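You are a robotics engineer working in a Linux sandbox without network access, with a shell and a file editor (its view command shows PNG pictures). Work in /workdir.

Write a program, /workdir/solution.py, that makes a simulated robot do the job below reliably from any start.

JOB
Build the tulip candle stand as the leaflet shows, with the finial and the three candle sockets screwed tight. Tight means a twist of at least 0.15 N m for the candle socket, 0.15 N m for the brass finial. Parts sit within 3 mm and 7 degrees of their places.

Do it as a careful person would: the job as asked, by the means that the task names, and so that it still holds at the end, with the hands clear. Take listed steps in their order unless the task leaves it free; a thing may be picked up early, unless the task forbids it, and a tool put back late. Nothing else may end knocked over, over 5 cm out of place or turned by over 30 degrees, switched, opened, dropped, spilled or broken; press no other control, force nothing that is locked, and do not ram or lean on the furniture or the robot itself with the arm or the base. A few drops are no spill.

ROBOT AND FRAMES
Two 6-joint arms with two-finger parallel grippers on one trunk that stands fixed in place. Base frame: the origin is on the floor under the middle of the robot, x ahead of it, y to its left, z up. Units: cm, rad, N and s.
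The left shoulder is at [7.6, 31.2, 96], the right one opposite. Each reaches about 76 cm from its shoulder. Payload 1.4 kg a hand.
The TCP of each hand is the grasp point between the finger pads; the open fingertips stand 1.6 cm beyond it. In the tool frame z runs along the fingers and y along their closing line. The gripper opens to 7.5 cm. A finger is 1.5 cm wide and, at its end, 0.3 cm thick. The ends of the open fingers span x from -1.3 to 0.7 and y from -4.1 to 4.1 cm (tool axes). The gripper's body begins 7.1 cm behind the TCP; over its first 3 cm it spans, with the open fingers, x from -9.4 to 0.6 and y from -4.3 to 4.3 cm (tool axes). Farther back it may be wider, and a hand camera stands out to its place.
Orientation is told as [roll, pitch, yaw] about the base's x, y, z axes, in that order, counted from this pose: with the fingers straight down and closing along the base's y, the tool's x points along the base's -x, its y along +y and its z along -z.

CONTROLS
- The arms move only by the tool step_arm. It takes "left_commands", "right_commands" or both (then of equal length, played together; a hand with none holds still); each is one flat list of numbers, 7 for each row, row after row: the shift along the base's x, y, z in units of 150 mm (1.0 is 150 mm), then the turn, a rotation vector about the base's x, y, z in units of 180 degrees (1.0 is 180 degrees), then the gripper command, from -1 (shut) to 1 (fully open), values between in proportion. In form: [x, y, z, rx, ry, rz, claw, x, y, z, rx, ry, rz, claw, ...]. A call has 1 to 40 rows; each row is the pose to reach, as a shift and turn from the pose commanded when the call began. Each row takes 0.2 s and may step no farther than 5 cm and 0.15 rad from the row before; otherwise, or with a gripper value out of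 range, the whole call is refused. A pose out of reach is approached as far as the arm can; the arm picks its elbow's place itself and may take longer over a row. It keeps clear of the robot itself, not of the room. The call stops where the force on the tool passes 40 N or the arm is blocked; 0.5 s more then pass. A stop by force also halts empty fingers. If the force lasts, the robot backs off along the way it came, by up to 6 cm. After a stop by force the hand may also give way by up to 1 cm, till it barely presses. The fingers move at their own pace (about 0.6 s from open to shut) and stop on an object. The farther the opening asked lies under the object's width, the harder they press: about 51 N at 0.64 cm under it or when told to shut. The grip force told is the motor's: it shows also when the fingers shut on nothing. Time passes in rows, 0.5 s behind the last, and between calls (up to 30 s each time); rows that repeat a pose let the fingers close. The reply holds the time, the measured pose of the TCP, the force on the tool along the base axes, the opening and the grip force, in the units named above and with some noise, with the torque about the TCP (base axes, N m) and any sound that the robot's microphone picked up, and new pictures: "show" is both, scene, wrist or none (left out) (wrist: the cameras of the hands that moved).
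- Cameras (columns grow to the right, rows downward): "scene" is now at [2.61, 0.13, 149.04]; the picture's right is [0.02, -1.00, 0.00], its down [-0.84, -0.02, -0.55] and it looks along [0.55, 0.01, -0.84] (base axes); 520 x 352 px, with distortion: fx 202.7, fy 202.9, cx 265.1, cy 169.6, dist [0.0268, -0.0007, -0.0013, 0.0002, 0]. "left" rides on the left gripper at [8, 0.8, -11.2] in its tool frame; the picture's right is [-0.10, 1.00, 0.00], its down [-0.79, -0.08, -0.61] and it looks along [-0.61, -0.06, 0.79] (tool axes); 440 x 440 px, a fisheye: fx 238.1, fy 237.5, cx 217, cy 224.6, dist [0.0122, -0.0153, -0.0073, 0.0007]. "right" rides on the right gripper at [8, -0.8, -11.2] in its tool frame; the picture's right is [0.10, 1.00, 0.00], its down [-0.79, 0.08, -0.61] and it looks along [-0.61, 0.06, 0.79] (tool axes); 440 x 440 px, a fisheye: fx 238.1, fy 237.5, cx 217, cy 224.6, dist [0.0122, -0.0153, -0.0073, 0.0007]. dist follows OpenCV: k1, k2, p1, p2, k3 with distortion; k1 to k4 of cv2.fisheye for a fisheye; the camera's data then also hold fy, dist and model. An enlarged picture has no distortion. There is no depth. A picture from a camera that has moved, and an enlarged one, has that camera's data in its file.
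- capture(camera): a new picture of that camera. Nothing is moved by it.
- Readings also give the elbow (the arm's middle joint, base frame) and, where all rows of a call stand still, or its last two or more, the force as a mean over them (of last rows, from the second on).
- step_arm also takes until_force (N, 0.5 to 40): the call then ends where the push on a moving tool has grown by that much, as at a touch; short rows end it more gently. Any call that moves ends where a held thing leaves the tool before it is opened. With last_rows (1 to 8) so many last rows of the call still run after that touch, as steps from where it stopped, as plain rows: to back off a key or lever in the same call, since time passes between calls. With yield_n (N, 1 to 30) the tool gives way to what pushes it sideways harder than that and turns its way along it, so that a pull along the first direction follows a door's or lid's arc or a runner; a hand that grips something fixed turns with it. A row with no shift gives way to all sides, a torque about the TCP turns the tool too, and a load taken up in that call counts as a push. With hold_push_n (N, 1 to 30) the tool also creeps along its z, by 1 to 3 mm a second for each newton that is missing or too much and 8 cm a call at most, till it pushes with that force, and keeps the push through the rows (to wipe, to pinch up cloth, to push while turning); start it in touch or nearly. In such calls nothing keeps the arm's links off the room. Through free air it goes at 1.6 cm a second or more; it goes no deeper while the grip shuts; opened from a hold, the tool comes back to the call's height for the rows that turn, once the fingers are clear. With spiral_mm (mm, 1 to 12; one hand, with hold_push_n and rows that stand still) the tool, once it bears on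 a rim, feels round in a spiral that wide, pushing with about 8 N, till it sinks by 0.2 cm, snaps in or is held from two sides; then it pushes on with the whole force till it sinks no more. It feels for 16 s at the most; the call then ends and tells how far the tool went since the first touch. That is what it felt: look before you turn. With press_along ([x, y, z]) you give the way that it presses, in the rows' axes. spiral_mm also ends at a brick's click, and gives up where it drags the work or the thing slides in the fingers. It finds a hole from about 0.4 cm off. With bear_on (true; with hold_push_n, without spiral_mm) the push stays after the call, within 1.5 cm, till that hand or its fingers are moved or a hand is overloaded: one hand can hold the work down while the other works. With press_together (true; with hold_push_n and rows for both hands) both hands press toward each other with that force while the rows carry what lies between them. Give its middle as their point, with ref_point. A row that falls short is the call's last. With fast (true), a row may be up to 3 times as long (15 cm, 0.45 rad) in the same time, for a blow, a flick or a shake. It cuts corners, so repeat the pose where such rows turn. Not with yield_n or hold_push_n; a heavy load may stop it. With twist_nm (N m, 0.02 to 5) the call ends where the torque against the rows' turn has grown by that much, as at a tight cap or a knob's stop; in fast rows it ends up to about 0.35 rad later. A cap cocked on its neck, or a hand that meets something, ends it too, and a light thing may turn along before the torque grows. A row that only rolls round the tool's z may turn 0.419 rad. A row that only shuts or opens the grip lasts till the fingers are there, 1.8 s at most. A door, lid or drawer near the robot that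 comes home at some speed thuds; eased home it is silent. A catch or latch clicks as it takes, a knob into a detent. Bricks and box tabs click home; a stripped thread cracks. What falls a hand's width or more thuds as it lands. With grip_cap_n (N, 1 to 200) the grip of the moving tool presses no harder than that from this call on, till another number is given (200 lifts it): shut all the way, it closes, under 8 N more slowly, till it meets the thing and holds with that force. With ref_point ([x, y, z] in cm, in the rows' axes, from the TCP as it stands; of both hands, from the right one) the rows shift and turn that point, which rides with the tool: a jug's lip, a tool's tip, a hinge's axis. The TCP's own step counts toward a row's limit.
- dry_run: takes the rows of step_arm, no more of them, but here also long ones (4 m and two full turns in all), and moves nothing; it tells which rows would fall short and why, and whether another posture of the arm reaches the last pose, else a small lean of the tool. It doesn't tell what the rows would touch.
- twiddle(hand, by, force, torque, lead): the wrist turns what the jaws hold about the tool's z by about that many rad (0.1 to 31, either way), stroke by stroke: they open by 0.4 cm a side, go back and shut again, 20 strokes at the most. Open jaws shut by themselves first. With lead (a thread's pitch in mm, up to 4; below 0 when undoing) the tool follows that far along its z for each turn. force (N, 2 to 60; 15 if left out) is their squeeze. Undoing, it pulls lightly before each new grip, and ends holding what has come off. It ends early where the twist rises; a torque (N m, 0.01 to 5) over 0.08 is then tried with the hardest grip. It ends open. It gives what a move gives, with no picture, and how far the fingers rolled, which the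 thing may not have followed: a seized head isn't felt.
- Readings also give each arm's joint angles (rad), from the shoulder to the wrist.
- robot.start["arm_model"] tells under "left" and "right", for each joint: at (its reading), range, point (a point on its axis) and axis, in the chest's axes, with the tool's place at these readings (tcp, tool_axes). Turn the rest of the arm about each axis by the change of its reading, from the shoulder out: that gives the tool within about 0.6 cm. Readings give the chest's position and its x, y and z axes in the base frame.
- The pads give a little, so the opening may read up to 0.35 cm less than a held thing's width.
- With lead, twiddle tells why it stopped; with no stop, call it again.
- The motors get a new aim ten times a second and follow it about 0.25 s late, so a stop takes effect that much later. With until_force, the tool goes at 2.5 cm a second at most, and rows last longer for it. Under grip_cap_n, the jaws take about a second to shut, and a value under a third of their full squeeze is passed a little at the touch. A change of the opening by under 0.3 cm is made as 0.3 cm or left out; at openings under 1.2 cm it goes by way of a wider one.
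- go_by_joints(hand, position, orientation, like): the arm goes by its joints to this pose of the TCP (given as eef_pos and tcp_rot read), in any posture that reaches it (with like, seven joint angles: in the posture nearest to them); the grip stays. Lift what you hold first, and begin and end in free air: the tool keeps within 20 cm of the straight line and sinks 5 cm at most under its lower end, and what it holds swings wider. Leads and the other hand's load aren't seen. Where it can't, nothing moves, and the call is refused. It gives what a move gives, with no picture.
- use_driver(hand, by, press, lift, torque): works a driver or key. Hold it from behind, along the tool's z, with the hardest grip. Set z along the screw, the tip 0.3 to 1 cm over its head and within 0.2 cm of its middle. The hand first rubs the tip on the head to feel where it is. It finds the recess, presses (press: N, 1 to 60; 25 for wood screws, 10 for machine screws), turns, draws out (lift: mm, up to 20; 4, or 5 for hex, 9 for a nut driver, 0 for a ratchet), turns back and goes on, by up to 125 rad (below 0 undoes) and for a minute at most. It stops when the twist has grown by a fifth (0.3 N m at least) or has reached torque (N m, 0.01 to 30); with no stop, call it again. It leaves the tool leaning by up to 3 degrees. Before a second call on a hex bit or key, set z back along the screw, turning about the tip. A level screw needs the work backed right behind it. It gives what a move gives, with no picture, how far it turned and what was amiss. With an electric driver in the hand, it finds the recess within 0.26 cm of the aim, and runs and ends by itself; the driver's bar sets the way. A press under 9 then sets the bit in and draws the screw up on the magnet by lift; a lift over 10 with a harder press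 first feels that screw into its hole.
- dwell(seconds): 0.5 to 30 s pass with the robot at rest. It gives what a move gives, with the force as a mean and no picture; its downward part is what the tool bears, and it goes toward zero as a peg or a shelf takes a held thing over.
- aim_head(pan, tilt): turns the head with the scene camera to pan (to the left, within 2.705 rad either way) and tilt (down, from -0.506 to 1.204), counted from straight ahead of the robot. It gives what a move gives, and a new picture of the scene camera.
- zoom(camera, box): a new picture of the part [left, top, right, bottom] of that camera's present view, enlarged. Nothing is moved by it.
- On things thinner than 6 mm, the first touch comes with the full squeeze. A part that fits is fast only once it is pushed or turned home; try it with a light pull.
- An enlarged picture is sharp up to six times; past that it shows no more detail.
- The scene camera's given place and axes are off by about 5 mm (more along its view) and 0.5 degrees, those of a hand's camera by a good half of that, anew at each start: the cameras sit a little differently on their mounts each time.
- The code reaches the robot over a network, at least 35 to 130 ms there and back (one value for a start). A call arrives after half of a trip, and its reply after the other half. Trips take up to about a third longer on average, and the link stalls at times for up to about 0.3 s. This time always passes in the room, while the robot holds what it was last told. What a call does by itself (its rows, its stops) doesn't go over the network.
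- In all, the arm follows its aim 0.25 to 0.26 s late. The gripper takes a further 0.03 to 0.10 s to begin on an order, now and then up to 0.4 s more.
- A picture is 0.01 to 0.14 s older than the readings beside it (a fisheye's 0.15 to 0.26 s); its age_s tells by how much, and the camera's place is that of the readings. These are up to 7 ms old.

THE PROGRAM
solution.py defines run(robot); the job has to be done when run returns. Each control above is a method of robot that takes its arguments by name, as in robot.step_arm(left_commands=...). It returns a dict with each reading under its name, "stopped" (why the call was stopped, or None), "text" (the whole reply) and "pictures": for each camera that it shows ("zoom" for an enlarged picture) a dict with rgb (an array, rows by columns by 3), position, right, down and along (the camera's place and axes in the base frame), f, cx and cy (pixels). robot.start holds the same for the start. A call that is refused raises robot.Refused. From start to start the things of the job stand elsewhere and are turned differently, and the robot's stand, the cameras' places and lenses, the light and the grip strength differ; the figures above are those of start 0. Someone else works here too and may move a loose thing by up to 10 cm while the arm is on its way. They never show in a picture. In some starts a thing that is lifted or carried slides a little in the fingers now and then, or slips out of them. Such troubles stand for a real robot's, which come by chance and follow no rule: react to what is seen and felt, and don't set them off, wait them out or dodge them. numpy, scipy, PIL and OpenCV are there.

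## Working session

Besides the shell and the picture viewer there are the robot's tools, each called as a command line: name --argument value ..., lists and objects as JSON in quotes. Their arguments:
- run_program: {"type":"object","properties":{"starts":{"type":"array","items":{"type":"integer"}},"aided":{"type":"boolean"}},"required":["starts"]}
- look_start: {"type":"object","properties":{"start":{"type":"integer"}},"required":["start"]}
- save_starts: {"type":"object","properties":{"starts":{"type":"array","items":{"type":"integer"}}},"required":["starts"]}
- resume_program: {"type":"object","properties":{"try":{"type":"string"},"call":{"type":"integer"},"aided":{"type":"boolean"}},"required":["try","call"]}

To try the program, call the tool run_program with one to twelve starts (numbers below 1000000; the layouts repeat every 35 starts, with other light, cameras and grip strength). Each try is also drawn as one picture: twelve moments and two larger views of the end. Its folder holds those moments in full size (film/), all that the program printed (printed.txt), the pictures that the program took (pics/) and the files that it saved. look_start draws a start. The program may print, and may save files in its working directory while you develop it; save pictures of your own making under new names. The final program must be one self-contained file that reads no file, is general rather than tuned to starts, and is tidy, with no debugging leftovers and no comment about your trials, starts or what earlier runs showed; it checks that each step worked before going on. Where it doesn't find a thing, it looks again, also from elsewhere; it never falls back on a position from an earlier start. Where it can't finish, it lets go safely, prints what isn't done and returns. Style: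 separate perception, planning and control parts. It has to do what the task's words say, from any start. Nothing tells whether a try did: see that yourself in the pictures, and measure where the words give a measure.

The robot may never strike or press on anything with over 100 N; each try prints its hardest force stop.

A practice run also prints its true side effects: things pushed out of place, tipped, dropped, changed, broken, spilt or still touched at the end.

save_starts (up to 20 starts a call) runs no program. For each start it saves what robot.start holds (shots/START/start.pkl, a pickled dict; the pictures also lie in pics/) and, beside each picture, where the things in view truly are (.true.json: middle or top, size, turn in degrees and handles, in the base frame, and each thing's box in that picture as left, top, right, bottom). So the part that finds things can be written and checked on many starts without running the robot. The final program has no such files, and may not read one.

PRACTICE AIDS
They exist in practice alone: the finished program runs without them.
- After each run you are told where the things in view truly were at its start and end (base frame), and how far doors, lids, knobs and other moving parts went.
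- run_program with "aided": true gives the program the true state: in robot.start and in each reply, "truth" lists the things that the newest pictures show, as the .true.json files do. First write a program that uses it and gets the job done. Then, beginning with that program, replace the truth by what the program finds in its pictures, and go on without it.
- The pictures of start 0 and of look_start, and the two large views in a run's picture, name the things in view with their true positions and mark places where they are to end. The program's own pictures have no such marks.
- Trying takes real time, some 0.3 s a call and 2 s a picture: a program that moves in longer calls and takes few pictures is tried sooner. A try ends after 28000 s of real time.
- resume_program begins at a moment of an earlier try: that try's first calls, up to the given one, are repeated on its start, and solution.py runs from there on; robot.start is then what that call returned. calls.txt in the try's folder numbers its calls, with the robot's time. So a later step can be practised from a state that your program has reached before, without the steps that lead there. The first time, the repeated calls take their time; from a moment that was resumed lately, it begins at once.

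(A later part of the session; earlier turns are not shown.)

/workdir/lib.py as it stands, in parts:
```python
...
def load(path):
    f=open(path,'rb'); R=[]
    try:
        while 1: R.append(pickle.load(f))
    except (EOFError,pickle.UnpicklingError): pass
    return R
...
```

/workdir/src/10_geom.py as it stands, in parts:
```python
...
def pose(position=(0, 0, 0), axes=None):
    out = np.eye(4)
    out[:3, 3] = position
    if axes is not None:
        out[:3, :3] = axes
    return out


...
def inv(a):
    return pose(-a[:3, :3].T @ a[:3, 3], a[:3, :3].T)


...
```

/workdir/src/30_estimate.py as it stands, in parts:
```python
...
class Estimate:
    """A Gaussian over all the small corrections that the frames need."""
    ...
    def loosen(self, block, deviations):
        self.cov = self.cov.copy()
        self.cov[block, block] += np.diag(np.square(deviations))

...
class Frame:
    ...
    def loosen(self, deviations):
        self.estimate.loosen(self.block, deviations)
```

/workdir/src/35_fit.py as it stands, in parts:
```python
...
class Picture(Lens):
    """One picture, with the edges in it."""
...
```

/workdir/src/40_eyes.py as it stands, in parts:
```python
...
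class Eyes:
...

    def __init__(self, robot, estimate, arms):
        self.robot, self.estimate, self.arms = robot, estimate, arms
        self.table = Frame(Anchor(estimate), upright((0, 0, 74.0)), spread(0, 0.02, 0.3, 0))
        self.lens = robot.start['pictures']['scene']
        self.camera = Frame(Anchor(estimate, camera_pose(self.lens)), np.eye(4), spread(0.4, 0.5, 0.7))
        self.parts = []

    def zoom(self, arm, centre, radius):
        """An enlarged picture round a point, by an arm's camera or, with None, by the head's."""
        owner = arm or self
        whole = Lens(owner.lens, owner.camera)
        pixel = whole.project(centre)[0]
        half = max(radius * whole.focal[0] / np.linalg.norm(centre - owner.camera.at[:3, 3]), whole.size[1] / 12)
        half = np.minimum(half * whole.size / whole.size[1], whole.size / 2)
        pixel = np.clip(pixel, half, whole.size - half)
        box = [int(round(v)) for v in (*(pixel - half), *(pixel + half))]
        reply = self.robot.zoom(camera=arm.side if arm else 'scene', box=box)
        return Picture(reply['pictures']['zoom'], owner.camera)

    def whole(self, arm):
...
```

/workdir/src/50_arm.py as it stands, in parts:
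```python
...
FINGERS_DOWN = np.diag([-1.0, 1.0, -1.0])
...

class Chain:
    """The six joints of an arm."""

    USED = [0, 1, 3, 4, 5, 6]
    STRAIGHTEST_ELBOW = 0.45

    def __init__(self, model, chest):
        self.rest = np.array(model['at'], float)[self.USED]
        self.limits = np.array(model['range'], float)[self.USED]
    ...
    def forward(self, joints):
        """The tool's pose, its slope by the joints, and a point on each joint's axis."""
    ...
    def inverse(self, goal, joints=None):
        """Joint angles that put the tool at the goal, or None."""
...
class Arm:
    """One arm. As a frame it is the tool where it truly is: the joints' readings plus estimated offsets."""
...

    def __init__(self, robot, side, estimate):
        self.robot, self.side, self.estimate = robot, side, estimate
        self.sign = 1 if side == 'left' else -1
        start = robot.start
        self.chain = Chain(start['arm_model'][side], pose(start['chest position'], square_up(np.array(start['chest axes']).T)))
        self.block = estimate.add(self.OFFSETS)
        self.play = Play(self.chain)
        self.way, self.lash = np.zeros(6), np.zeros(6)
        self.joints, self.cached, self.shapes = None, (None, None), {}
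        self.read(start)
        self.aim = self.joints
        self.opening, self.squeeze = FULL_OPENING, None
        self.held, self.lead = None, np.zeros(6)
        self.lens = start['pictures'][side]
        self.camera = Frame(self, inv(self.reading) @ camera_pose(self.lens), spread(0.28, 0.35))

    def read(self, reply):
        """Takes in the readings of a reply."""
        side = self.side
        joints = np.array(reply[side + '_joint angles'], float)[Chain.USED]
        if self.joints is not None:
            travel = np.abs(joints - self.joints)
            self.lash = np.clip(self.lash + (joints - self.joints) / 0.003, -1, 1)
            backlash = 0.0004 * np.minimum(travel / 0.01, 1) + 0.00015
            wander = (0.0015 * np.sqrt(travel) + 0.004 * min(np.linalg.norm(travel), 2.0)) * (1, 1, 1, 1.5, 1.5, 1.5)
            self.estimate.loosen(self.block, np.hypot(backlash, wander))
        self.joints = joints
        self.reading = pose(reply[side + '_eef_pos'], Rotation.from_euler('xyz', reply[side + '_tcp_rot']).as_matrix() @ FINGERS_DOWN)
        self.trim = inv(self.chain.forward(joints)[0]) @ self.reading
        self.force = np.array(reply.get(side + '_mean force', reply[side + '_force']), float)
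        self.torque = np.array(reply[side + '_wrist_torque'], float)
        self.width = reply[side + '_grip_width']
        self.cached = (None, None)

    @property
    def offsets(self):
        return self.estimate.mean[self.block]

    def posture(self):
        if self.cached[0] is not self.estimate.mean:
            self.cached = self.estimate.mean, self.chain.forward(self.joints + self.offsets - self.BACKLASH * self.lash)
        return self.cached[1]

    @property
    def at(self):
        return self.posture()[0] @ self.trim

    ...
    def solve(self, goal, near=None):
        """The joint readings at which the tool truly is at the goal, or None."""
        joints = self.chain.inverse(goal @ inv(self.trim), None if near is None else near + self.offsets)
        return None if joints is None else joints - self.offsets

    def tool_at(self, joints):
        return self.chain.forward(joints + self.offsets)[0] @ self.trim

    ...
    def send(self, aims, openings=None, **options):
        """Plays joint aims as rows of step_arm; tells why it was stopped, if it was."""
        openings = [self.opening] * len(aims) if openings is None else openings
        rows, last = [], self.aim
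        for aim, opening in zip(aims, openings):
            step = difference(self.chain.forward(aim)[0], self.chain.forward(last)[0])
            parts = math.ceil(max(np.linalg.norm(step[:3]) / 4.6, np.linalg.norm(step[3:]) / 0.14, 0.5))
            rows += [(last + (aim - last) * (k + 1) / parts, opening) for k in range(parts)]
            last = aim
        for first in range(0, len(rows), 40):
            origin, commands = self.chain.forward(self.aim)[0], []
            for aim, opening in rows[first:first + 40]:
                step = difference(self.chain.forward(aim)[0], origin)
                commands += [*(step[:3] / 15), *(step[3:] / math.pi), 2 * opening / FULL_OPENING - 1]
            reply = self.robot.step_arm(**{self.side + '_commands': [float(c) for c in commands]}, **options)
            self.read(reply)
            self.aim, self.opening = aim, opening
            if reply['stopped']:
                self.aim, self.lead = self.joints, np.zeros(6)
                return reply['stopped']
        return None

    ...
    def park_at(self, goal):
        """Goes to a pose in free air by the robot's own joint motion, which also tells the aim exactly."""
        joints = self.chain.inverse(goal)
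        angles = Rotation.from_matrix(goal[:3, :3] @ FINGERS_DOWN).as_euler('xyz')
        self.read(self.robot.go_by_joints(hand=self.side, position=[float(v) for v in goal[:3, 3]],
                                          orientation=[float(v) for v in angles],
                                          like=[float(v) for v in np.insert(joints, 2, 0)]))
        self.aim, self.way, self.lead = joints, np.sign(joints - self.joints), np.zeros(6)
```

```bash
cd /workdir && cat xjob.py x4.py; cat lib.py mk.sh; cat runs/012_start0/printed.txt | tail -60
```

```text
def say(*a): print('  ', *a)
class Job:
    def __init__(self, robot):
        self.robot, self.estimate = robot, Estimate()
        self.left, self.right = self.arms = [Arm(robot, side, self.estimate) for side in ('left', 'right')]
        self.eyes = Eyes(robot, self.estimate, self.arms)
        self.plan = Planner(self.eyes, self.arms)
        self.stand = []

    def rest_pose(self, arm):
        return pose((22, 42 * arm.sign, 99), pointing(0.3 * arm.sign, 25 * DEG))

    def go(self, arm, goal, opening=None):
        arm.opening = opening or arm.opening
        arm.follow(self.plan.route(arm, goal))

    def rest(self, arm):
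        if np.linalg.norm(arm.at[:3, 3] - self.rest_pose(arm)[:3, 3]) > 4:
            self.go(arm, self.rest_pose(arm))

    def look(self, arms, centre, radius, bodies, tag=''):
        TAG[0] = tag
        return self.eyes.fit([self.eyes.zoom(arm, centre, radius) for arm in arms], bodies)

    def calibrate(self, arm):
        foot = self.foot; F = foot.at[:3, 3]
        for turn, opening in ((30, 7.5), (-30, 3.0)):
            azimuth = self.plan.bearing(arm, F) + turn * DEG * arm.sign
            back = max(7, np.linalg.norm((F - arm.chain.base)[:2]) - 50)
            self.go(arm, pose(F - back * heading(azimuth) + 20 * Z, pointing(azimuth, 35 * DEG)), opening); TAG[0] = 'calib'
            if opening > 7:
                self.eyes.fit([self.eyes.whole(arm)], [arm, foot])
            self.look([arm], (foot.at[:3, 3] + 12 * Z + arm.at[:3, 3]) / 2, 7, [arm, foot], 'calib')

    def approach(self, arm, part, goal, opening, lift=3.5):
        kind = part.kind
        centre = lambda: apply(part.at, (kind.middle + kind.grip_point) / 2 if kind is not FOOT else (3, 0, 11))
        radius = min(kind.size, 5)
        self.go(arm, shifted(goal(), lift * Z), opening)
        fit = self.look([arm], centre() + Z, max(6, radius * 1.3), [arm, part], 'over ' + kind.name)
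        if fit.support(part)[0] < 0.45:
            first = fit.support(part)[0], self.estimate.save(); fit.undo(); part.loosen(spread(1.5, 1, 0.8, 5))
            if self.eyes.fit(fit.pictures, fit.bodies).support(part)[0] < first[0] + 0.03: self.estimate.restore(first[1])
        arm.move(goal(), 0.5)
        self.look([arm], centre(), max(4.5, radius * 1.2), [arm, part], 'at ' + kind.name)
        arm.settle(goal(), 0 * Z, np.array([1, 1, 0.7, 4, 4, 4]), 0.13)

    def tow(self, arm, tilt, poses):
        foot = self.foot
        turn = round(wrap(azimuth_of(poses[0][:3, 0]) - azimuth_of(foot.at[:3, 0])) / THIRD) * THIRD
        foot.nominal = foot.nominal @ upright((0, 0, 0), turn)
        self.approach(arm, foot, lambda: grasp(FOOT, foot.at, azimuth_of(foot.at[:3, 0]) + math.pi, tilt), FOOT.opening)
        arm.grip(0, 200); start = arm.at; hold = inv(foot.at) @ start; level = start[2, 3]
        say('width', arm.width, 'tilt', tilt / DEG, arm.side, [(p[:2, 3], round(azimuth_of(p[:3, 0]) / DEG)) for p in poses[::6]])
        foot.attach(arm, spread(0.1, 1))
        arm.follow([arm.solve(start, arm.joints)] * 4, Z * 8); say('lifted', difference(arm.at, start) * MM, arm.force)
        for leg in range(3):
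            legs = [p @ hold for p in poses[6 * leg:6 * leg + 7]]
            if np.abs(difference(legs[0], legs[-1])).max() < 1e-3: continue
            path = [at for a, b in zip(legs[:-1], legs[1:]) for at in (between(a, b, t) for t in np.linspace(0, 1, 1 + math.ceil(np.linalg.norm((a - b)[:3, 3]) / 0.45))[1:])]
            pull = 5 * poses[6][:3, 0] if leg == 1 else 0 * Z
            arm.follow(arm.track(path), Z * 8 + pull); say('leg', leg, difference(arm.at, path[-1]) * MM, arm.force, arm.width); truth_of(self.robot, 'foot')
        at = foot.at; flat = upright((*at[:2, 3], poses[0][2, 3]), azimuth_of(at[:3, 0]))
        arm.way = 0 * arm.way
        arm.aim, arm.lead, arm.way = arm.aim, arm.lead, arm.way
        q = arm.solve(flat @ hold, arm.joints); end = q + arm.play.lag(0, q)
        arm.play_aims([arm.aim + (end - arm.aim) * t for t in eased(6)]); arm.lead = 0 * arm.lead
        say('down', difference(arm.at, flat @ hold) * MM, arm.force)
        at = foot.at
        foot.put(self.eyes.table, upright((at[0, 3], at[1, 3], 0), azimuth_of(at[:3, 0])), spread(0.4, 0.02, 0.01, 3))
        arm.grip(3.5); arm.move(shifted(arm.at, 4.5 * Z), 1)
        self.look([arm], foot.at[:3, 3] + 10 * Z, 8, [arm, foot], 'slid'); truth_of(self.robot, 'foot')
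        say('foot', foot.at[:3, 3], azimuth_of(foot.at[:3, 0]) / DEG)

    def pick(self, arm, part, azimuth, tilt):
        kind = part.kind
        part.loosen(LOOSE)
        relative = azimuth - azimuth_of(part.at[:3, 0])
        self.approach(arm, part, lambda: grasp(kind, part.at, azimuth_of(part.at[:3, 0]) + relative if kind is BRANCH else azimuth, tilt),
                      kind.opening, max(3.5, kind.height - kind.tip_height + 0.5))
        arm.grip(0, kind.squeeze); say('width', arm.width)
        part.attach(arm, np.r_[0.05, 0.3, 0.05, np.array([2, 1, 2]) * DEG]); arm.held = part
        part.centre_in_hand()
        arm.move(shifted(arm.at, 3 * Z), 0.4)
        before = part.local
        self.look([arm], part.middle, max(4, kind.size * 1.3), [arm, part], 'held ' + kind.name)
        say('in hand', difference(part.local, before) * MM, 'w', arm.width)

    def holding_at(self, arm, seat, height, azimuth):
        """The tool's pose that holds its part a height above the seat."""
        part, there = arm.held, seat.at @ pose(height * Z)
        if part.kind is not BRANCH:
            there = there @ upright((0, 0, 0), azimuth + math.pi / 2 - azimuth_of((there @ inv(part.local))[:3, 1]))
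        return there @ inv(part.local)

    def align(self, arm, seat, azimuth, height=None, tolerance=0.06, tries=6):
        part = arm.held
        height = seat.miss(part)[2] if height is None else height
        weights = np.array([1, 1, 0.25, 3.5, 3.5, 3.5 if part.kind is BRANCH else 0.3])
        return arm.settle(self.holding_at(arm, seat, height, azimuth), part.local[:3, 3], weights, tolerance, tries)

    def line_up(self, arm, seat, azimuth):
        part, watcher = arm.held, self.plan.other(arm)
        goal = lambda height: self.holding_at(arm, seat, height, azimuth)
        self.go(arm, goal(seat.entry + 1.8))
        mouth = lambda: apply(seat.at, (0, 0, seat.entry))
        view = self.plan.watching(watcher, mouth(), arm.camera.at[:3, 3])
        self.watchers = [arm] if view is None else [arm, watcher]
        if view is not None:
            self.go(watcher, view, 7.5)
        self.inspect(arm, part, seat, 7, 'line')
        arm.move(goal(seat.entry + 1.0), 0.3); say('  1.0', seat.miss(part) * MM)
        arm.move(goal(seat.entry + 0.4), 0.3); say('  0.4', seat.miss(part) * MM)
        self.inspect(arm, part, seat, 4.5, 'line')
        self.align(arm, seat, azimuth, seat.entry + 0.3)

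    def inspect(self, arm, part, seat, radius, tag):
        centre = (apply(seat.at, (0, 0, seat.entry)) + apply(part.at, (min(1, part.kind.grip_at), 0, min(part.kind.height / 2, 2)))) / 2
        near = [p for p in self.stand if p is self.foot or np.linalg.norm(p.middle - centre) < radius + p.kind.size]
        fit = self.look(self.watchers, centre, radius, near + [arm] + ([part] if part not in near else []), tag + ' ' + part.kind.name)
        say('miss', seat.miss(part) * MM, 'sd', part.doubt(seat.parent) * MM)
        return fit

    def lower(self, arm, seat, azimuth):
        part = arm.held
        for height in [h for h in (seat.entry - 0.4, seat.entry - 1.1) if h > 0.4] + [0]:
            arm.move(shifted(arm.at, (height - seat.miss(part)[2]) * Z), 0.25, arm.bearing_force); say('at', height, seat.miss(part) * MM)
            if height > 0:
                self.align(arm, seat, azimuth, None, 0.09, 2)
        arm.follow([arm.joints] * 3, -2.0 * Z); say('pressed', seat.miss(part) * MM, 'f', arm.force)
        part.allow_slip(0.05, 5 * DEG); self.foot.loosen(spread(0.03, 0.01, 0.001, 0.3))
        fit = self.inspect(arm, part, seat, 4.5, 'in')
        if fit.support(part)[0] < 0.45:
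            fit.retry(part, part.pivots(np.array([-12, -6, 6, 12]) * DEG)); say('miss', seat.miss(part) * MM)

    def release(self, arm, seat):
        part = arm.held
        arm.follow([arm.joints] * 2, 0 * Z)
        part.attach(seat.parent, spread(0.15, 3)); arm.held = None; self.stand.append(part)
        arm.grip(part.kind.opening); arm.move(shifted(arm.at, max(3, part.kind.height - part.kind.tip_height + 0.8) * Z), 1)
        self.check(arm, part, seat)

    def check(self, arm, part, seat):
        fit = self.inspect(arm, part, seat, max(5, part.kind.size * 1.4), 'left')
        if fit.support(part)[0] < 0.45:
            fit.retry(part, [difference(seat.local, part.nominal) - fit.prior[0][part.block] if part.kind is BRANCH else np.r_[seat.local[:3, 3] - part.nominal[:3, 3], rotvec(turn_between(part.nominal[:3, 2], Z))] - fit.prior[0][part.block]]); say('miss', seat.miss(part) * MM)

    def press_home(self, arm, part, seat):
        top = apply(part.at, (0, 0, PEG_TOP)); room = self.obstacles([part]); best = (-np.inf,)
        for tilt in np.array([15, 25, 35]) * DEG:
            for turn in np.arange(-75, 76, 15) * DEG:
                axes = pointing(self.plan.bearing(arm, top) + turn, tilt)
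                tool = pose(top - axes @ (FINGER_TIP - 0.1 * X), axes)
                score = self.plan.ease(arm, [shifted(tool, h * Z) for h in (1.0, -0.3)], 0, room) - 0.1 * turn ** 2 - 0.3 * tilt
                best = max(best, (score, tool, tilt, turn), key=lambda option: option[0])
        say('press', best[0], best[2] / DEG, best[3] / DEG); tool = best[1]
        self.go(arm, shifted(tool, 1.0 * Z), 1e-3)
        self.inspect(arm, part, seat, 4.5, 'tap')
        shift = apply(part.at, (0, 0, PEG_TOP)) - top
        arm.settle(shifted(tool, shift + 0.5 * Z), FINGER_TIP, np.array([1, 1, 0.2, 1, 1, 1]), 0.1)
        home = shifted(tool, apply(seat.at, (0, 0, PEG_TOP)) - top)
        arm.move(home, 0.15, 0 * Z); say('tapped', difference(arm.at, home) * MM, arm.force)
        for force in (3, 6, 9):
            arm.follow([arm.solve(home, arm.joints)] * 3, -force * Z); say('tapped', difference(arm.at, home) * MM, arm.force)
            if difference(arm.at, home)[2] < 0.08: break
        arm.move(shifted(arm.at, 2.5 * Z), 0.6)
        part.put(seat.parent, seat.local, spread(0.1, 2)); self.foot.loosen(spread(0.05, 0.01, 0.001, 0.5))
        self.check(arm, part, seat)

    def fit_part(self, arm, part, seat, tilts):
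        hold = self.plan.choose_hold(arm, part, seat, np.array(tilts) * DEG)
        print('PART', part.kind, np.array(hold) / (1, DEG, DEG, DEG) if len(hold) > 1 else 'no hold')
        _, tilt, here, there = hold
        self.pick(arm, part, here, tilt)
        self.rest(self.plan.other(arm))
        self.line_up(arm, seat, there)
        self.lower(arm, seat, there)
        return there


    def bring_near(self):
        P = self.P; d, s, c = P[DISC][0].at[:2, 3], P[SOCKET][0].at[:2, 3], P[CANDLE][0].at[:2, 3]
        nl = unit(P[CANDLE][1].at[:2, 3] - c)[::-1] * (1, -1); nr = unit(P[SOCKET][1].at[:2, 3] - s)[::-1] * (-1, 1)
        room_at = lambda xy: np.minimum(np.minimum((xy - d) @ nl - 4.5, (xy - s) @ nr - 4.2), xy[:, 0] - c[0] + 8)
        for _ in range(2):
            tow = self.plan.choose_tow(self.foot, room_at)
            if tow is None: break
            self.rest(self.plan.other(tow[0])); self.tow(*tow)

    def branches(self):
        foot, L = self.foot, self.left
        seats = [Seat(foot, upright((0, 0, 0), k * THIRD) @ pose((POCKET_RADIUS, 0, PLATE_TOP)), POCKET_TOP - PLATE_TOP) for k in range(3)]
        for br, wanted in zip(self.P[BRANCH], (100, -20, 220)):
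            seat = min(seats, key=lambda seat: abs(wrap(azimuth_of(seat.at[:3, 0]) - wanted * DEG))); seats.remove(seat)
            self.fit_part(L, br, seat, (30, 35, 25, 40)); self.release(L, seat)
            if seat.miss(br)[2] > 0.1: self.press_home(L, br, seat)
            truth_of(self.robot, 'branch')

    def stroke(self, arm, part, axis, tilt, first, last, pitch=0.15):
        count = math.ceil(1.3 * abs(first - last) / 0.12)
        start = arm.at
        path = [shifted(turned_about(start, axis, (last - first) * t), pitch * (last - first) * t / (2 * math.pi) * Z) for t in (eased(count) + np.arange(1, count + 1) / count) / 2]
        arm.follow(arm.track(path), -1.5 * Z)
        say('stroke', difference(arm.at, path[-1]) * MM, 'strain', arm.strain(), 'T', arm.torque, 'f', arm.force, 'w', arm.width)

def begin(robot):
    robot = Recorder(robot)
    if robot.start['clock'] > 0: return restore(robot, open('/workdir/resume.txt').read().strip())
    job = Job(robot); job.P = P = truth_parts(robot, job.eyes); job.foot = P[FOOT][0]; job.stand.append(job.foot); job.done = []
    for arm in job.arms: arm.park_at(job.rest_pose(arm))
    job.foot.loosen(spread(3, 0.01, 0.01, 2))
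    return job
def stage(job, name, work):
    if name not in job.done:
        work(); job.done.append(name); checkpoint(job, name)
def run(robot):
    job = begin(robot); L, R = job.arms; P = job.P; foot = job.foot
    stage(job, 'calib', lambda: (job.calibrate(L), job.rest(L), job.calibrate(R)))
    stage(job, 'foot', lambda: (job.bring_near(), job.rest(R)))
    stage(job, 'branches', job.branches)
    def disc():
        seat = Seat(foot, pose(13.6 * Z), 2.2)
        job.fit_part(L, P[DISC][0], seat, (30, 35, 25, 40)); job.release(L, seat); truth_of(job.robot, 'disc')
    stage(job, 'disc', disc)
    fin = P[FINIAL][0]; seat = Seat(foot, pose(14.7 * Z), 1.1); robot = job.robot
    def bring():
        _, tilt, here, there = job.plan.choose_hold(L, fin, seat, np.array((30, 25, 35, 40)) * DEG)
        job.pick(L, fin, here, tilt); job.rest(R)
        job.first = job.plan.choose_stroke(L, fin, seat.at, [tilt]); say('first', np.array(job.first) / DEG)
        job.line_up(L, seat, job.first[1])
    stage(job, 'finial', bring)
    L.move(shifted(L.at, (seat.entry - 0.3 - seat.miss(fin)[2]) * Z), 0.15, L.bearing_force); say('at', seat.miss(fin) * MM)
    L.follow([L.joints] * 3, -2.0 * Z); say('pressed', seat.miss(fin) * MM, L.force)
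    job.inspect(L, fin, seat, 4.5, 'on'); truth_of(robot, 'finial', robot.last)
    job.rest(R)
    axis = seat.at[:3, 3]; tilt, first, last = job.first
    job.stroke(L, fin, axis, tilt, first, last); say('miss', seat.miss(fin) * MM)
    job.watchers = [L]; job.inspect(L, fin, seat, 4.5, 'turned'); truth_of(robot, 'finial', robot.last)
    L.follow([L.joints] * 2, 0 * Z); fin.attach(foot, spread(0.05, 1)); L.held = None; job.stand.append(fin)
    tilt, first, last = job.plan.choose_stroke(L, fin, seat.at, np.array([0, 5, 10, 15, 20, 25, 30]) * DEG); say('then', tilt / DEG, first / DEG, last / DEG)
    squeeze = 10; tight = 0
    for n in range(30):
        L.grip(FINIAL.opening)
        at = upright(np.r_[seat.at[:2, 3], fin.at[2, 3]])
        now = azimuth_of(L.at[:3, 1]) - math.pi / 2; now = first + wrap(now - first + 2) - 2; t0 = math.acos(-L.at[2, 2])
        L.follow(L.track([grasp(FINIAL, at, now + (first - now) * t, t0 + (tilt - t0) * t) for t in eased(math.ceil(12 * abs(first - now)) + 3)]))
        h0 = seat.miss(fin)[2]; fin.loosen(spread(0.02, 0.3, 0.08)); foot.loosen(spread(0.05, 0.01, 0.001, 0.5))
        job.inspect(L, fin, seat, 4.5, 'open'); truth_of(robot, 'finial', robot.last)
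        if n > 3 and h0 - seat.miss(fin)[2] < 0.02 and seat.miss(fin)[2] < 0.2: tight += 1
        if tight: squeeze = [10, 10, 15, 20, 30, 40, 200, 200][tight]; tight += tight > 1 and h0 - seat.miss(fin)[2] >= 0.02
        at = upright(np.r_[seat.at[:2, 3], fin.at[2, 3]])
        L.settle(grasp(FINIAL, at, first, tilt), 0 * Z, np.array([1, 1, 0.4, 3, 3, 0.3]), 0.1, 3)
        L.grip(0, squeeze); say('squeeze', squeeze, robot.last['left_finger_force'], L.width)
        job.stroke(L, fin, seat.at[:3, 3], tilt, first, last if not tight else first - 0.5)
        if 'sound' in robot.last['text'] or 'crack' in robot.last['text']: print(robot.last['text'])
        L.follow([L.joints] * 2, 0 * Z)
        if tight >= 6: break
    L.grip(5); L.move(shifted(L.at, 5 * Z))
    for arm in job.arms: job.rest(arm)
import glob,pickle,numpy as np
_src=''.join(open(f).read() for f in sorted(glob.glob('/workdir/src/*.py')))
exec(compile(_src,'src','exec'),globals())
np.set_printoptions(precision=2,suppress=True,linewidth=200)
def load(path):
    f=open(path,'rb'); R=[]
    try:
        while 1: R.append(pickle.load(f))
    except (EOFError,pickle.UnpicklingError): pass
    return R
def aims_of(R):
    "yields (index, side, aims per row, joints before, joints after, reply)"
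    class Rb: start=R[0][2]
    est=Estimate(); arms={s:Arm(Rb,s,est) for s in ('left','right')}; cmd={}; q={s:a.joints for s,a in arms.items()}; aim=dict(q)
    for i,(n,kw,r) in enumerate(R[1:],1):
        if n=='go_by_joints':
            s=kw['hand']; cmd[s]=pose(kw['position'],Rotation.from_euler('xyz',kw['orientation']).as_matrix()@FINGERS_DOWN); aim[s]=arms[s].chain.inverse(cmd[s])
        if n=='step_arm':
            for s in arms:
                if s+'_commands' in kw:
                    rows=np.array(kw[s+'_commands']).reshape(-1,7); A=[aim[s]]
                    for row in rows:
                        p=nudged(cmd[s],np.r_[row[:3]*15,row[3:6]*np.pi]); A.append(arms[s].chain.inverse(p,A[-1]))
                    cmd[s]=p; aim[s]=A[-1]; after=np.array(r[s+'_joint angles'])[Chain.USED]
                    if r['stopped']: aim[s]=after; cmd[s]=arms[s].chain.forward(after)[0]
                    yield i,s,np.array(A),q[s],after,r
        for s in arms:
            if s+'_joint angles' in r: q[s]=np.array(r[s+'_joint angles'])[Chain.USED]
#!/bin/bash
# mk.sh extra files... : builds solution.py
cd /workdir; cat src/*.py "$@" > solution.py; python -m pyflakes solution.py 2>/dev/null | head; python -m py_compile solution.py
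  #4 calib: right 0.79/176 d1.6; foot 0.51/572 d40.8
  #5 calib: right 0.70/137 d0.2; foot 0.61/527 d0.7
  #6 calib: right 0.54/147 d0.1; foot 0.62/532 d10.2
== checkpoint calib at call 13
  #7 over foot: right 0.59/147 d0.1; foot 0.62/544 d0.8
  #8 at foot: right 0.54/171 d0.0; foot 0.59/446 d0.8
     settled in 1 0.9679644774341677 [ 0.14  0.4   0.87 -0.02 -0.01 -0.06]
   width 0.98 tilt 35.0 right [(array([41.39,  1.15]), -149), (array([41.78,  0.57]), -142), (array([37.04, -3.1 ]), -142), (array([37.04, -3.1 ]), -142)]
   lifted [ 0.76  0.53  1.09  0.23 -0.23 -0.12] [-0.4 -1.  -5.4]
   leg 0 [ 0.62 -0.17  1.15  0.12  0.06 -0.48] [-0.4  0.9 -5.7] 0.98
  truth [([40.4, 2.0, 81.9], -112.0, 0)]
   leg 1 [-1.05  0.63 -0.1   0.2   0.12 -0.04] [ 4.6  2.7 -5.8] 0.98
  truth [([35.8, -1.7, 81.9], -111.0, 0)]
   down [-0.12 -0.85 -0.71  0.06  0.16  0.  ] [ 1.3 -0.2 -0.7]
  #9 slid: right 0.62/142 d0.0; foot 0.62/570 d1.5
  truth [([35.8, -1.7, 81.9], -111.0, 0)]
   foot [36.98 -2.97 73.98] -142.20882487521152
== checkpoint foot at call 30
PART branch [  1.52  30.    70.   259.79]
  #10 over branch: left 0.70/139 d0.1; branch 0.50/277 d20.8
  #11 at branch: left 0.63/165 d0.0; branch 0.54/189 d0.1
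     settled in 0 0.32453209631031565 [ 0.18 -0.06  0.25 -0.07 -0.03 -0.01]
   width 1.71
  #12 held branch: left 0.61/152 d0.1; branch 0.54/144 d1.3
   in hand [-0.55 -1.12  0.39  0.68 -0.24  0.77] w 1.71
  #13 line branch: foot 0.59/442,0.61/454 d18.4; left 0.49/135,0.61/99 d0.3; branch 0.56/146,0.62/217 d1.0
   miss [-17.52 -10.11  35.46  -0.59  -0.7   -0.33] sd [0.16 0.15 0.17 0.19 0.25 0.21]
     1.0 [-1.73 -2.45 31.22 -0.35  0.38 -0.19]
     0.4 [ 1.06  0.78 22.79  0.12 -0.12  0.12]
  #14 line branch: foot 0.67/296,0.36/421 d2.1; left 0.48/94,0.00/0 d0.0; branch 0.52/144,0.58/180 d0.1
   miss [ 0.92 -0.11 24.48  0.03  0.04  0.3 ] sd [0.11 0.11 0.11 0.15 0.2  0.17]
     settled in 4 0.4885550888000703 [ 0.21  0.41  0.15  0.02  0.01 -0.01]
   at 1.6 [ 0.35  0.97 16.92 -0.18  0.11 -0.09]
     settled in 1 0.6810126193755408 [ 0.47 -0.39  0.27 -0.02  0.09 -0.06]
   at 0.8999999999999999 [ 0.48  0.6  10.66 -0.3   0.17  0.06]
     settled in 0 0.7998424487944629 [ 0.67 -0.39 -0.    0.07  0.2  -0.03]
   at 0 [ 0.58  0.59  1.64 -0.42  0.32  0.07]
   pressed [ 0.5   0.85  0.28 -0.43  0.24 -0.04] f [1.1 0.7 4.1]
  #15 in branch: foot 0.67/310,0.19/430 d0.6; left 0.48/106,0.00/2 d0.0; branch 0.53/111,0.56/127 d0.9
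   miss [ 1.29  0.54  1.36 -0.33  0.51 -0.04] sd [0.18 0.16 0.11 0.19 0.23 0.21]
  #16 left branch: foot 0.59/458,0.27/465 d0.8; branch 0.57/215,0.58/249 d1.4; left 0.64/121,0.62/48 d0.1
   miss [ 2.04 -0.55  1.15 -0.05 -0.31  0.89] sd [0.19 0.19 0.14 0.22 0.31 0.2 ]
Traceback (most recent call last):
  File "solution.py", line 1728, in run
    stage(job, 'branches', job.branches)
    ~~~~~^^^^^^^^^^^^^^^^^^^^^^^^^^^^^^^
  File "solution.py", line 1723, in stage
    work(); job.done.append(name); checkpoint(job, name)
    ~~~~^^
  File "solution.py", line 1704, in branches
    if seat.miss(br)[2] > 0.1: self.press_home(L, br, seat)
                               ~~~~~~~~~~~~~~~^^^^^^^^^^^^^
  File "solution.py", line 1657, in press_home
    top = apply(part.at, (0, 0, PEG_TOP)); room = self.obstacles([part]); best = (-np.inf,)
                                                  ^^^^^^^^^^^^^^
AttributeError: 'Job' object has no attribute 'obstacles'
```

```bash
cd /workdir && ls runs/012_start0 runs/012_start2 && python mont.py v/a.png 2 1.0 runs/012_start0/f013.jpg runs/012_start0/f014.jpg runs/012_start0/f015.jpg runs/012_start0/f016.jpg && cat mont.py
```

```text
runs/012_start0:
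calls.txt
ck_calib.pkl
ck_foot.pkl
f001.jpg
f002.jpg
f003.jpg
f004.jpg
f005.jpg
f006.jpg
f007.jpg
f008.jpg
f009.jpg
f010.jpg
f011.jpg
f012.jpg
f013.jpg
f014.jpg
f015.jpg
f016.jpg
film
film.png
pics
printed.txt
rec.pkl
solution.py

runs/012_start2:
calls.txt
ck_calib.pkl
ck_foot.pkl
f001.jpg
f002.jpg
f003.jpg
f004.jpg
f005.jpg
f006.jpg
f007.jpg
f008.jpg
f009.jpg
f010.jpg
f011.jpg
f012.jpg
f013.jpg
f014.jpg
f015.jpg
f016.jpg
f017.jpg
f018.jpg
f019.jpg
film
film.png
pics
printed.txt
rec.pkl
solution.py
import sys
from PIL import Image
# usage: mont.py out cols scale [-r] files...   (-r: turn by 180)
out=sys.argv[1]; cols=int(sys.argv[2]); sc=float(sys.argv[3]); fs=sys.argv[4:]
rot=fs[0]=='-r'
if rot: fs=fs[1:]
ims=[Image.open(f).convert('RGB') for f in fs]
if rot: ims=[i.rotate(180) for i in ims]
ims=[i.resize((int(i.width*sc),int(i.height*sc)),Image.LANCZOS) for i in ims]
w=max(i.width for i in ims); h=max(i.height for i in ims)
rows=(len(ims)+cols-1)//cols
M=Image.new('RGB',(w*cols,h*rows))
for k,i in enumerate(ims): M.paste(i,((k%cols)*w,(k//cols)*h))
M.save(out)
```

View /workdir/v/a.png

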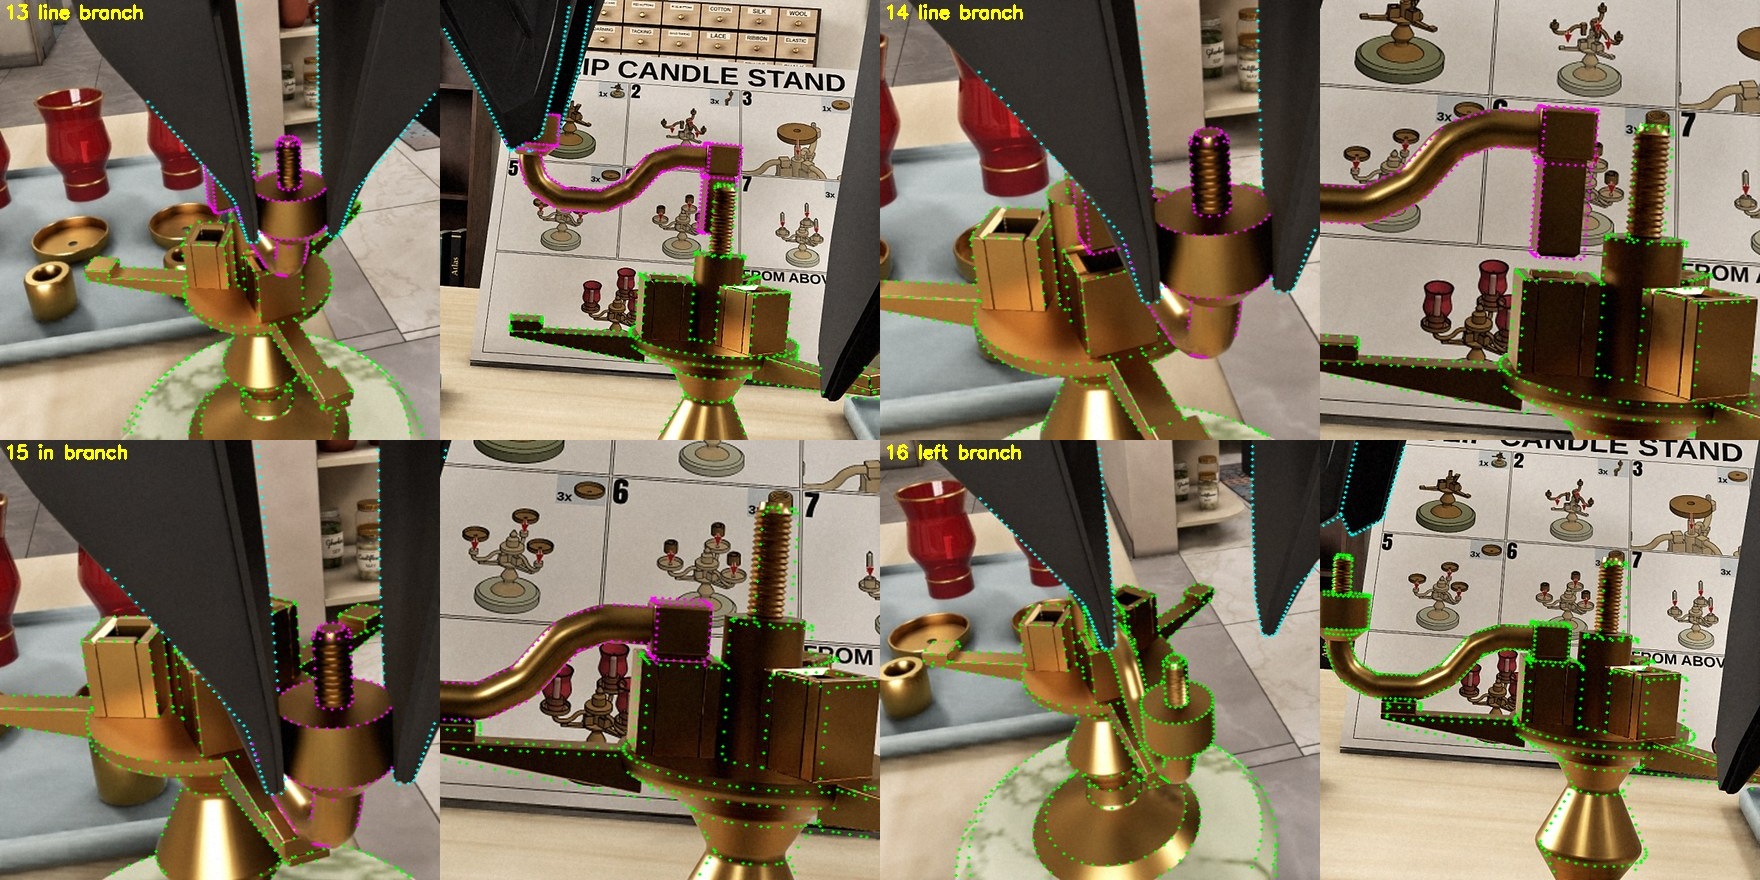

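```bash
cd /workdir && cat > a2.py <<'E'
import sys
from lib import *
R=load(sys.argv[1]); side=sys.argv[2]
np.set_printoptions(precision=3,suppress=True,linewidth=200)
for i,(n,kw,r) in enumerate(R):
    if i<int(sys.argv[3]): continue
    z=r.get('pictures',{}).get('zoom')
    print(i,n,kw.get('camera') or [k for k in kw if 'comm' in k], r.get('clock'), np.array(r.get(side+'_joint angles',[])), np.array(r.get(side+'_eef_pos',[])), (np.array(z['position']),np.array(z['along']),z.get('age_s')) if z and kw['camera']==side else '')
E
python a2.py runs/012_start0/rec.pkl right 36
```

```text
36 step_arm ['left_commands'] 73.1 [-0.66  -0.51   0.     2.164  1.073  1.391 -0.344] [ 22.66 -41.01  99.27] 
37 zoom left None [] [] 
38 step_arm ['left_commands'] 82.8 [-0.66  -0.51   0.     2.162  1.073  1.391 -0.344] [ 22.65 -41.03  99.33] 
39 step_arm ['left_commands'] 86.1 [-0.66  -0.51   0.     2.162  1.073  1.391 -0.344] [ 22.66 -41.03  99.34] 
40 step_arm ['right_commands'] 95.2 [1.379 0.136 0.    1.943 0.866 2.328 1.311] [20.51  1.   93.32] 
41 step_arm ['right_commands'] 97.1 [1.381 0.209 0.    2.075 0.66  2.328 1.311] [20.48  1.01 88.16] 
42 zoom left None [] [] 
43 zoom right None [] [] (array([ 7.03,  0.22, 90.42]), array([ 0.989,  0.058, -0.135]), 0.166)
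44 step_arm ['left_commands'] 101.9 [1.379 0.209 0.    2.077 0.66  2.328 1.311] [20.48  0.98 88.13] 
45 step_arm ['left_commands'] 103.7 [1.379 0.209 0.    2.077 0.66  2.328 1.311] [20.49  0.97 88.12] 
46 zoom left None [] [] 
47 zoom right None [] [] (array([ 7.03,  0.18, 90.38]), array([ 0.989,  0.058, -0.135]), 0.171)
48 step_arm ['left_commands'] 105.6 [1.379 0.209 0.    2.077 0.66  2.328 1.311] [20.49  0.96 88.11] 
49 step_arm ['left_commands'] 106.7 [1.379 0.209 0.    2.077 0.66  2.328 1.311] [20.48  0.98 88.07] 
50 step_arm ['left_commands'] 107.7 [1.379 0.209 0.    2.077 0.66  2.328 1.311] [20.48  0.97 88.06] 
51 step_arm ['left_commands'] 108.7 [1.379 0.209 0.    2.077 0.658 2.328 1.311] [20.48  0.97 88.06] 
52 step_arm ['left_commands'] 110.6 [1.379 0.209 0.    2.077 0.658 2.328 1.311] [20.49  0.96 88.05] 
53 step_arm ['left_commands'] 111.6 [1.379 0.209 0.    2.077 0.658 2.328 1.311] [20.49  0.95 88.04] 
54 step_arm ['left_commands'] 113.5 [1.379 0.209 0.    2.079 0.658 2.328 1.311] [20.49  0.94 88.03] 
55 step_arm ['left_commands'] 115.7 [1.379 0.209 0.    2.079 0.658 2.328 1.311] [20.49  0.93 88.02] 
56 step_arm ['left_commands'] 117.2 [1.379 0.209 0.    2.079 0.658 2.328 1.311] [20.5   0.93 88.04] 
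57 zoom left None [] [] 
58 zoom right None [] [] (array([ 7.06,  0.17, 90.3 ]), array([ 0.989,  0.057, -0.136]), 0.184)
59 step_arm ['left_commands'] 119.6 [1.379 0.211 0.    2.079 0.658 2.328 1.311] [20.5   0.92 88.03] 
60 step_arm ['left_commands'] 120.8 [1.379 0.211 0.    2.079 0.658 2.328 1.311] [20.5   0.91 88.03] 
61 step_arm ['left_commands'] 122.9 [1.379 0.211 0.    2.079 0.658 2.328 1.311] [20.5   0.9  88.02] 
62 zoom left None [] [] 
63 zoom right None [] [] (array([ 7.06,  0.15, 90.27]), array([ 0.989,  0.057, -0.136]), 0.157)
```

```bash
cd /workdir && cat > a3.py <<'E'
import sys
from lib import *
np.set_printoptions(precision=2,suppress=True,linewidth=200)
for f in sys.argv[1:]:
    R=load(f)
    class Rb: start=R[0][2]
    est=Estimate()
    for s in ('left','right'):
        a=Arm(Rb,s,est); D=[];Q=[]
        for n,kw,r in R:
            if s+'_joint angles' in r:
                a.read(r); q=a.chain.inverse(a.reading,a.joints); D.append((q-a.joints)*1e3); Q.append(a.joints)
        D=np.array(D); Q=np.array(Q); print(s,len(D),'mean',D.mean(0),'sd',D.std(0),'max',np.abs(D).max(0))
        u=np.unique(np.round(Q[:,2],3)); print(np.round(np.diff(u)*1e3)[:40])
E
python a3.py runs/012_start0/rec.pkl runs/012_start2/rec.pkl; python - <<'E'
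import pickle
f=open('/workdir/runs/012_start0/rec.pkl','rb')
for i in range(50): x=pickle.load(f)
print(x[2]['text']); print(x[2].keys())
E
```

```text
left 41 mean [ 0.06 -0.84  0.86 -0.21  0.35  0.8 ] sd [0.92 0.78 1.12 1.31 1.   1.13] max [2.61 2.41 3.67 3.1  2.83 3.06]
[ 25.   9.   7.  48.   2. 108.  30.   2.   2.  21.  20.  27.   3.   4. 244.   2.  45.   2.   2.   1.  49.   7.  35.]
right 41 mean [0.43 0.08 0.67 0.18 0.16 0.39] sd [0.81 0.75 1.12 1.42 0.95 1.31] max [2.01 1.35 2.94 4.39 2.41 3.36]
[134.  14. 259.  85.  47.   2.   2.  28.   1.   2.  14.  37.   1.   2.   2.   2. 111. 100.]
left 48 mean [-0.49 -0.38  0.55 -0.28  0.18 -0.31] sd [1.13 0.9  1.19 1.37 1.01 1.33] max [4.15 2.23 3.59 4.25 2.22 4.11]
[125.  23.  86.   1.   9.  21.   9.   1.   6.  19.   7.  21.   2.  24.  12. 190. 259.  70.  33. 186.   2.   2.   2.   1.]
right 48 mean [ 0.76  0.57 -0.3  -0.26 -0.14  0.44] sd [1.   0.92 1.07 1.37 1.19 1.35] max [3.46 2.03 2.84 3.41 2.57 3.38]
[ 30. 281.  99.   2.  18.  71. 215.  52.   2.   2. 162.  33.   2.   2.  19.   2.   1.  42.  46.]
clock: 106.7
left_eef_pos: [34.28, 7.18, 90.7]
left_tcp_rot: [-0.044, -0.564, -1.691]
left_force: [-0.3, 0.2, -0.1]
left_wrist_torque: [0.04, -0.02, 0.02]
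left_grip_width: 1.68
left_finger_force: 50.8
left_joint angles: [0.541, 0.262, 0.0, 1.836, 0.834, 1.04, -1.107]
left_elbow: [13.58, 25.41, 121.5]
right_eef_pos: [20.48, 0.98, 88.07]
right_tcp_rot: [0.021, -0.778, -0.019]
right_force: [-0.1, -0.8, 0.6]
right_wrist_torque: [0.02, -0.01, 0.0]
right_grip_width: 7.49
right_finger_force: 0.0
right_joint angles: [1.379, 0.209, 0.0, 2.077, 0.66, 2.328, 1.311]
right_elbow: [7.38, -22.59, 121.81]
left joints allow a turn about the tool's z of: [0.873, -3.316]
chest position: [0.01, 0.01, 96.01]
chest axes: [[1.0, 0.0, 0.0], [0.0, 1.0, 0.0], [0.0, 0.0, 1.0]]
head pan, tilt: [0.019, 0.991]
dict_keys(['stopped', 'text', 'clock', 'left_eef_pos', 'left_tcp_rot', 'left_force', 'left_wrist_torque', 'left_grip_width', 'left_finger_force', 'left_joint angles', 'left_elbow', 'right_eef_pos', 'right_tcp_rot', 'right_force', 'right_wrist_torque', 'right_grip_width', 'right_finger_force', 'right_joint angles', 'right_elbow', "left joints allow a turn about the tool's z of", 'chest position', 'chest axes', 'head pan, tilt', 'truth', 'pictures'])
```

```bash
cd /workdir && python - <<'E'
import re
p='src/50_arm.py'; s=open(p).read()
old=s[s.index("    def read(self, reply):"):s.index("    @property\n    def offsets")]
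new='''    def read(self, reply):
        """Takes in the readings of a reply."""
        side = self.side
        if side + '_eef_pos' in reply:
            axes = Rotation.from_euler('xyz', reply[side + '_tcp_rot']).as_matrix() @ FINGERS_DOWN
            self.update(pose(reply[side + '_eef_pos'], axes), np.array(reply[side + '_joint angles'], float)[Chain.USED])
            self.force = np.array(reply.get(side + '_mean force', reply[side + '_force']), float)
            self.torque = np.array(reply[side + '_wrist_torque'], float)
            self.width = reply[side + '_grip_width']

    def update(self, reading, coarse):
        """Takes in the tool's pose as read, which tells the joints more finely than their own readings do."""
        joints = self.chain.inverse(reading, coarse)
        joints = coarse if joints is None else joints
        if self.joints is not None:
            travel = np.maximum(np.abs(joints - self.joints) - 0.001, 0)
            self.lash = np.clip(self.lash + np.sign(joints - self.joints) * travel / 0.002, -1, 1)
            backlash = 0.0004 * np.minimum(travel / 0.01, 1) + 0.00015
            wander = (0.0015 * np.sqrt(travel) + 0.004 * min(np.linalg.norm(travel), 2.0)) * (1, 1, 1, 1.5, 1.5, 1.5)
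            self.estimate.loosen(self.block, np.hypot(backlash, wander))
        self.reading, self.joints, self.cached = reading, joints, (None, None)

'''
s=s.replace(old,new)
s=s.replace("return self.posture()[0] @ self.trim","return self.posture()[0]")
s=s.replace("self.chain.inverse(goal @ inv(self.trim), None","self.chain.inverse(goal, None")
s=s.replace("self.chain.forward(joints + self.offsets)[0] @ self.trim","self.chain.forward(joints + self.offsets)[0]")
s=s.replace('''            reply = self.robot.step_arm(**{self.side + '_commands': [float(c) for c in commands]}, **options)
            self.read(reply)
''','''            reply = self.link.call('step_arm', **{self.side + '_commands': [float(c) for c in commands]}, **options)
''')
s=s.replace('''        self.read(self.robot.go_by_joints(hand=self.side, position=[float(v) for v in goal[:3, 3]],
                                          orientation=[float(v) for v in angles],
                                          like=[float(v) for v in np.insert(joints, 2, 0)]))
''','''        self.link.call('go_by_joints', hand=self.side, position=[float(v) for v in goal[:3, 3]],
                       orientation=[float(v) for v in angles], like=[float(v) for v in np.insert(joints, 2, 0)])
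''')
s=s.replace('''    def __init__(self, robot, side, estimate):
        self.robot, self.side, self.estimate = robot, side, estimate
''','''    def __init__(self, link, side, estimate):
        self.link, self.side, self.estimate = link, side, estimate
        link.arms.append(self)
''').replace("start = robot.start","start = link.robot.start")
s=s.replace('''class Chain:''','''class Link:
    """Passes calls on to the robot, and the readings in each reply on to both arms."""

    def __init__(self, robot):
        self.robot, self.arms = robot, []

    def call(self, name, **arguments):
        reply = getattr(self.robot, name)(**arguments)
        for arm in self.arms:
            arm.read(reply)
        return reply


class Chain:''')
open(p,'w').write(s)
p='src/40_eyes.py'; s=open(p).read()
s=s.replace('''    def __init__(self, robot, estimate, arms):
        self.robot, self.estimate, self.arms = robot, estimate, arms''','''    def __init__(self, link, estimate, arms):
        self.link, self.estimate, self.arms = link, estimate, arms''').replace("self.lens = robot.start","self.lens = link.robot.start")
s=s.replace('''        reply = self.robot.zoom(camera=arm.side if arm else 'scene', box=box)
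        return Picture(reply['pictures']['zoom'], owner.camera)
''','''        data = self.link.call('zoom', camera=arm.side if arm else 'scene', box=box)['pictures']['zoom']
        return Picture(data, owner.camera)
''')
open(p,'w').write(s)
E
python - <<'E'
import pickle,numpy as np
f=open('/workdir/runs/012_start0/rec.pkl','rb')
R=[pickle.load(f) for i in range(50)]
for i in (0,42,43):
    n,kw,r=R[i]; print(n,kw,[k for k in r.keys()]); 
    for k,p in r['pictures'].items(): print(k,{a:b for a,b in p.items() if a!='rgb'})
    if i: print(r['text'])
E
```

```text
start {} ['stopped', 'text', 'clock', 'left_eef_pos', 'left_tcp_rot', 'left_force', 'left_wrist_torque', 'left_grip_width', 'left_finger_force', 'left_joint angles', 'left_elbow', 'right_eef_pos', 'right_tcp_rot', 'right_force', 'right_wrist_torque', 'right_grip_width', 'right_finger_force', 'right_joint angles', 'right_elbow', 'chest position', 'chest axes', 'head pan, tilt', 'truth', 'pictures', 'arm_model']
scene {'position': array([2.6100e+00, 1.3000e-01, 1.4904e+02]), 'right': array([ 0.0186, -0.9998,  0.    ]), 'down': array([-0.8368, -0.0155, -0.5473]), 'along': array([ 0.5472,  0.0102, -0.8369]), 'f': 202.7, 'cx': 265.1, 'cy': 169.6, 'fy': 202.9, 'dist': array([ 0.0268, -0.0007, -0.0013,  0.0002,  0.    ]), 'model': 'radial', 'age_s': 0.033}
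right {'position': array([ 19.7 , -45.15, 113.56]), 'right': array([-0.0914,  0.9957, -0.0173]), 'down': array([0.7857, 0.0827, 0.6131]), 'along': array([ 0.6118,  0.0425, -0.7898]), 'f': 238.1, 'cx': 217.0, 'cy': 224.6, 'fy': 237.5, 'dist': array([ 0.0122, -0.0153, -0.0073,  0.0007]), 'model': 'fisheye', 'age_s': 0.182}
left {'position': array([ 16.96,  48.81, 111.51]), 'right': array([0.0938, 0.9956, 0.006 ]), 'down': array([ 0.7849, -0.0777,  0.6147]), 'along': array([ 0.6125, -0.0529, -0.7887]), 'f': 238.1, 'cx': 217.0, 'cy': 224.6, 'fy': 237.5, 'dist': array([ 0.0122, -0.0153, -0.0073,  0.0007]), 'model': 'fisheye', 'age_s': 0.193}
zoom {'camera': 'left', 'box': [160, 124, 319, 283]} ['stopped', 'text', '2.46 times; it has an f, cx and cy of its own', 'truth', 'pictures']
zoom {'position': array([38.48, 18.12, 97.53]), 'right': array([ 0.9725, -0.2317,  0.022 ]), 'down': array([-0.1019, -0.3392,  0.9352]), 'along': array([-0.2093, -0.9118, -0.3534]), 'f': 586.6, 'cx': 152.9, 'cy': 282.9, 'age_s': 0.169}
2.46 times; it has an f, cx and cy of its own
zoom {'camera': 'right', 'box': [147, 177, 265, 296]} ['stopped', 'text', '3.50 times; it has an f, cx and cy of its own', 'truth', 'pictures']
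zoom {'position': array([ 7.03,  0.22, 90.42]), 'right': array([-0.0658,  0.9965, -0.0526]), 'down': array([0.1316, 0.0608, 0.9894]), 'along': array([ 0.9891,  0.0582, -0.1351]), 'f': 833.5, 'cx': 262.0, 'cy': 174.0, 'age_s': 0.166}
3.50 times; it has an f, cx and cy of its own
```

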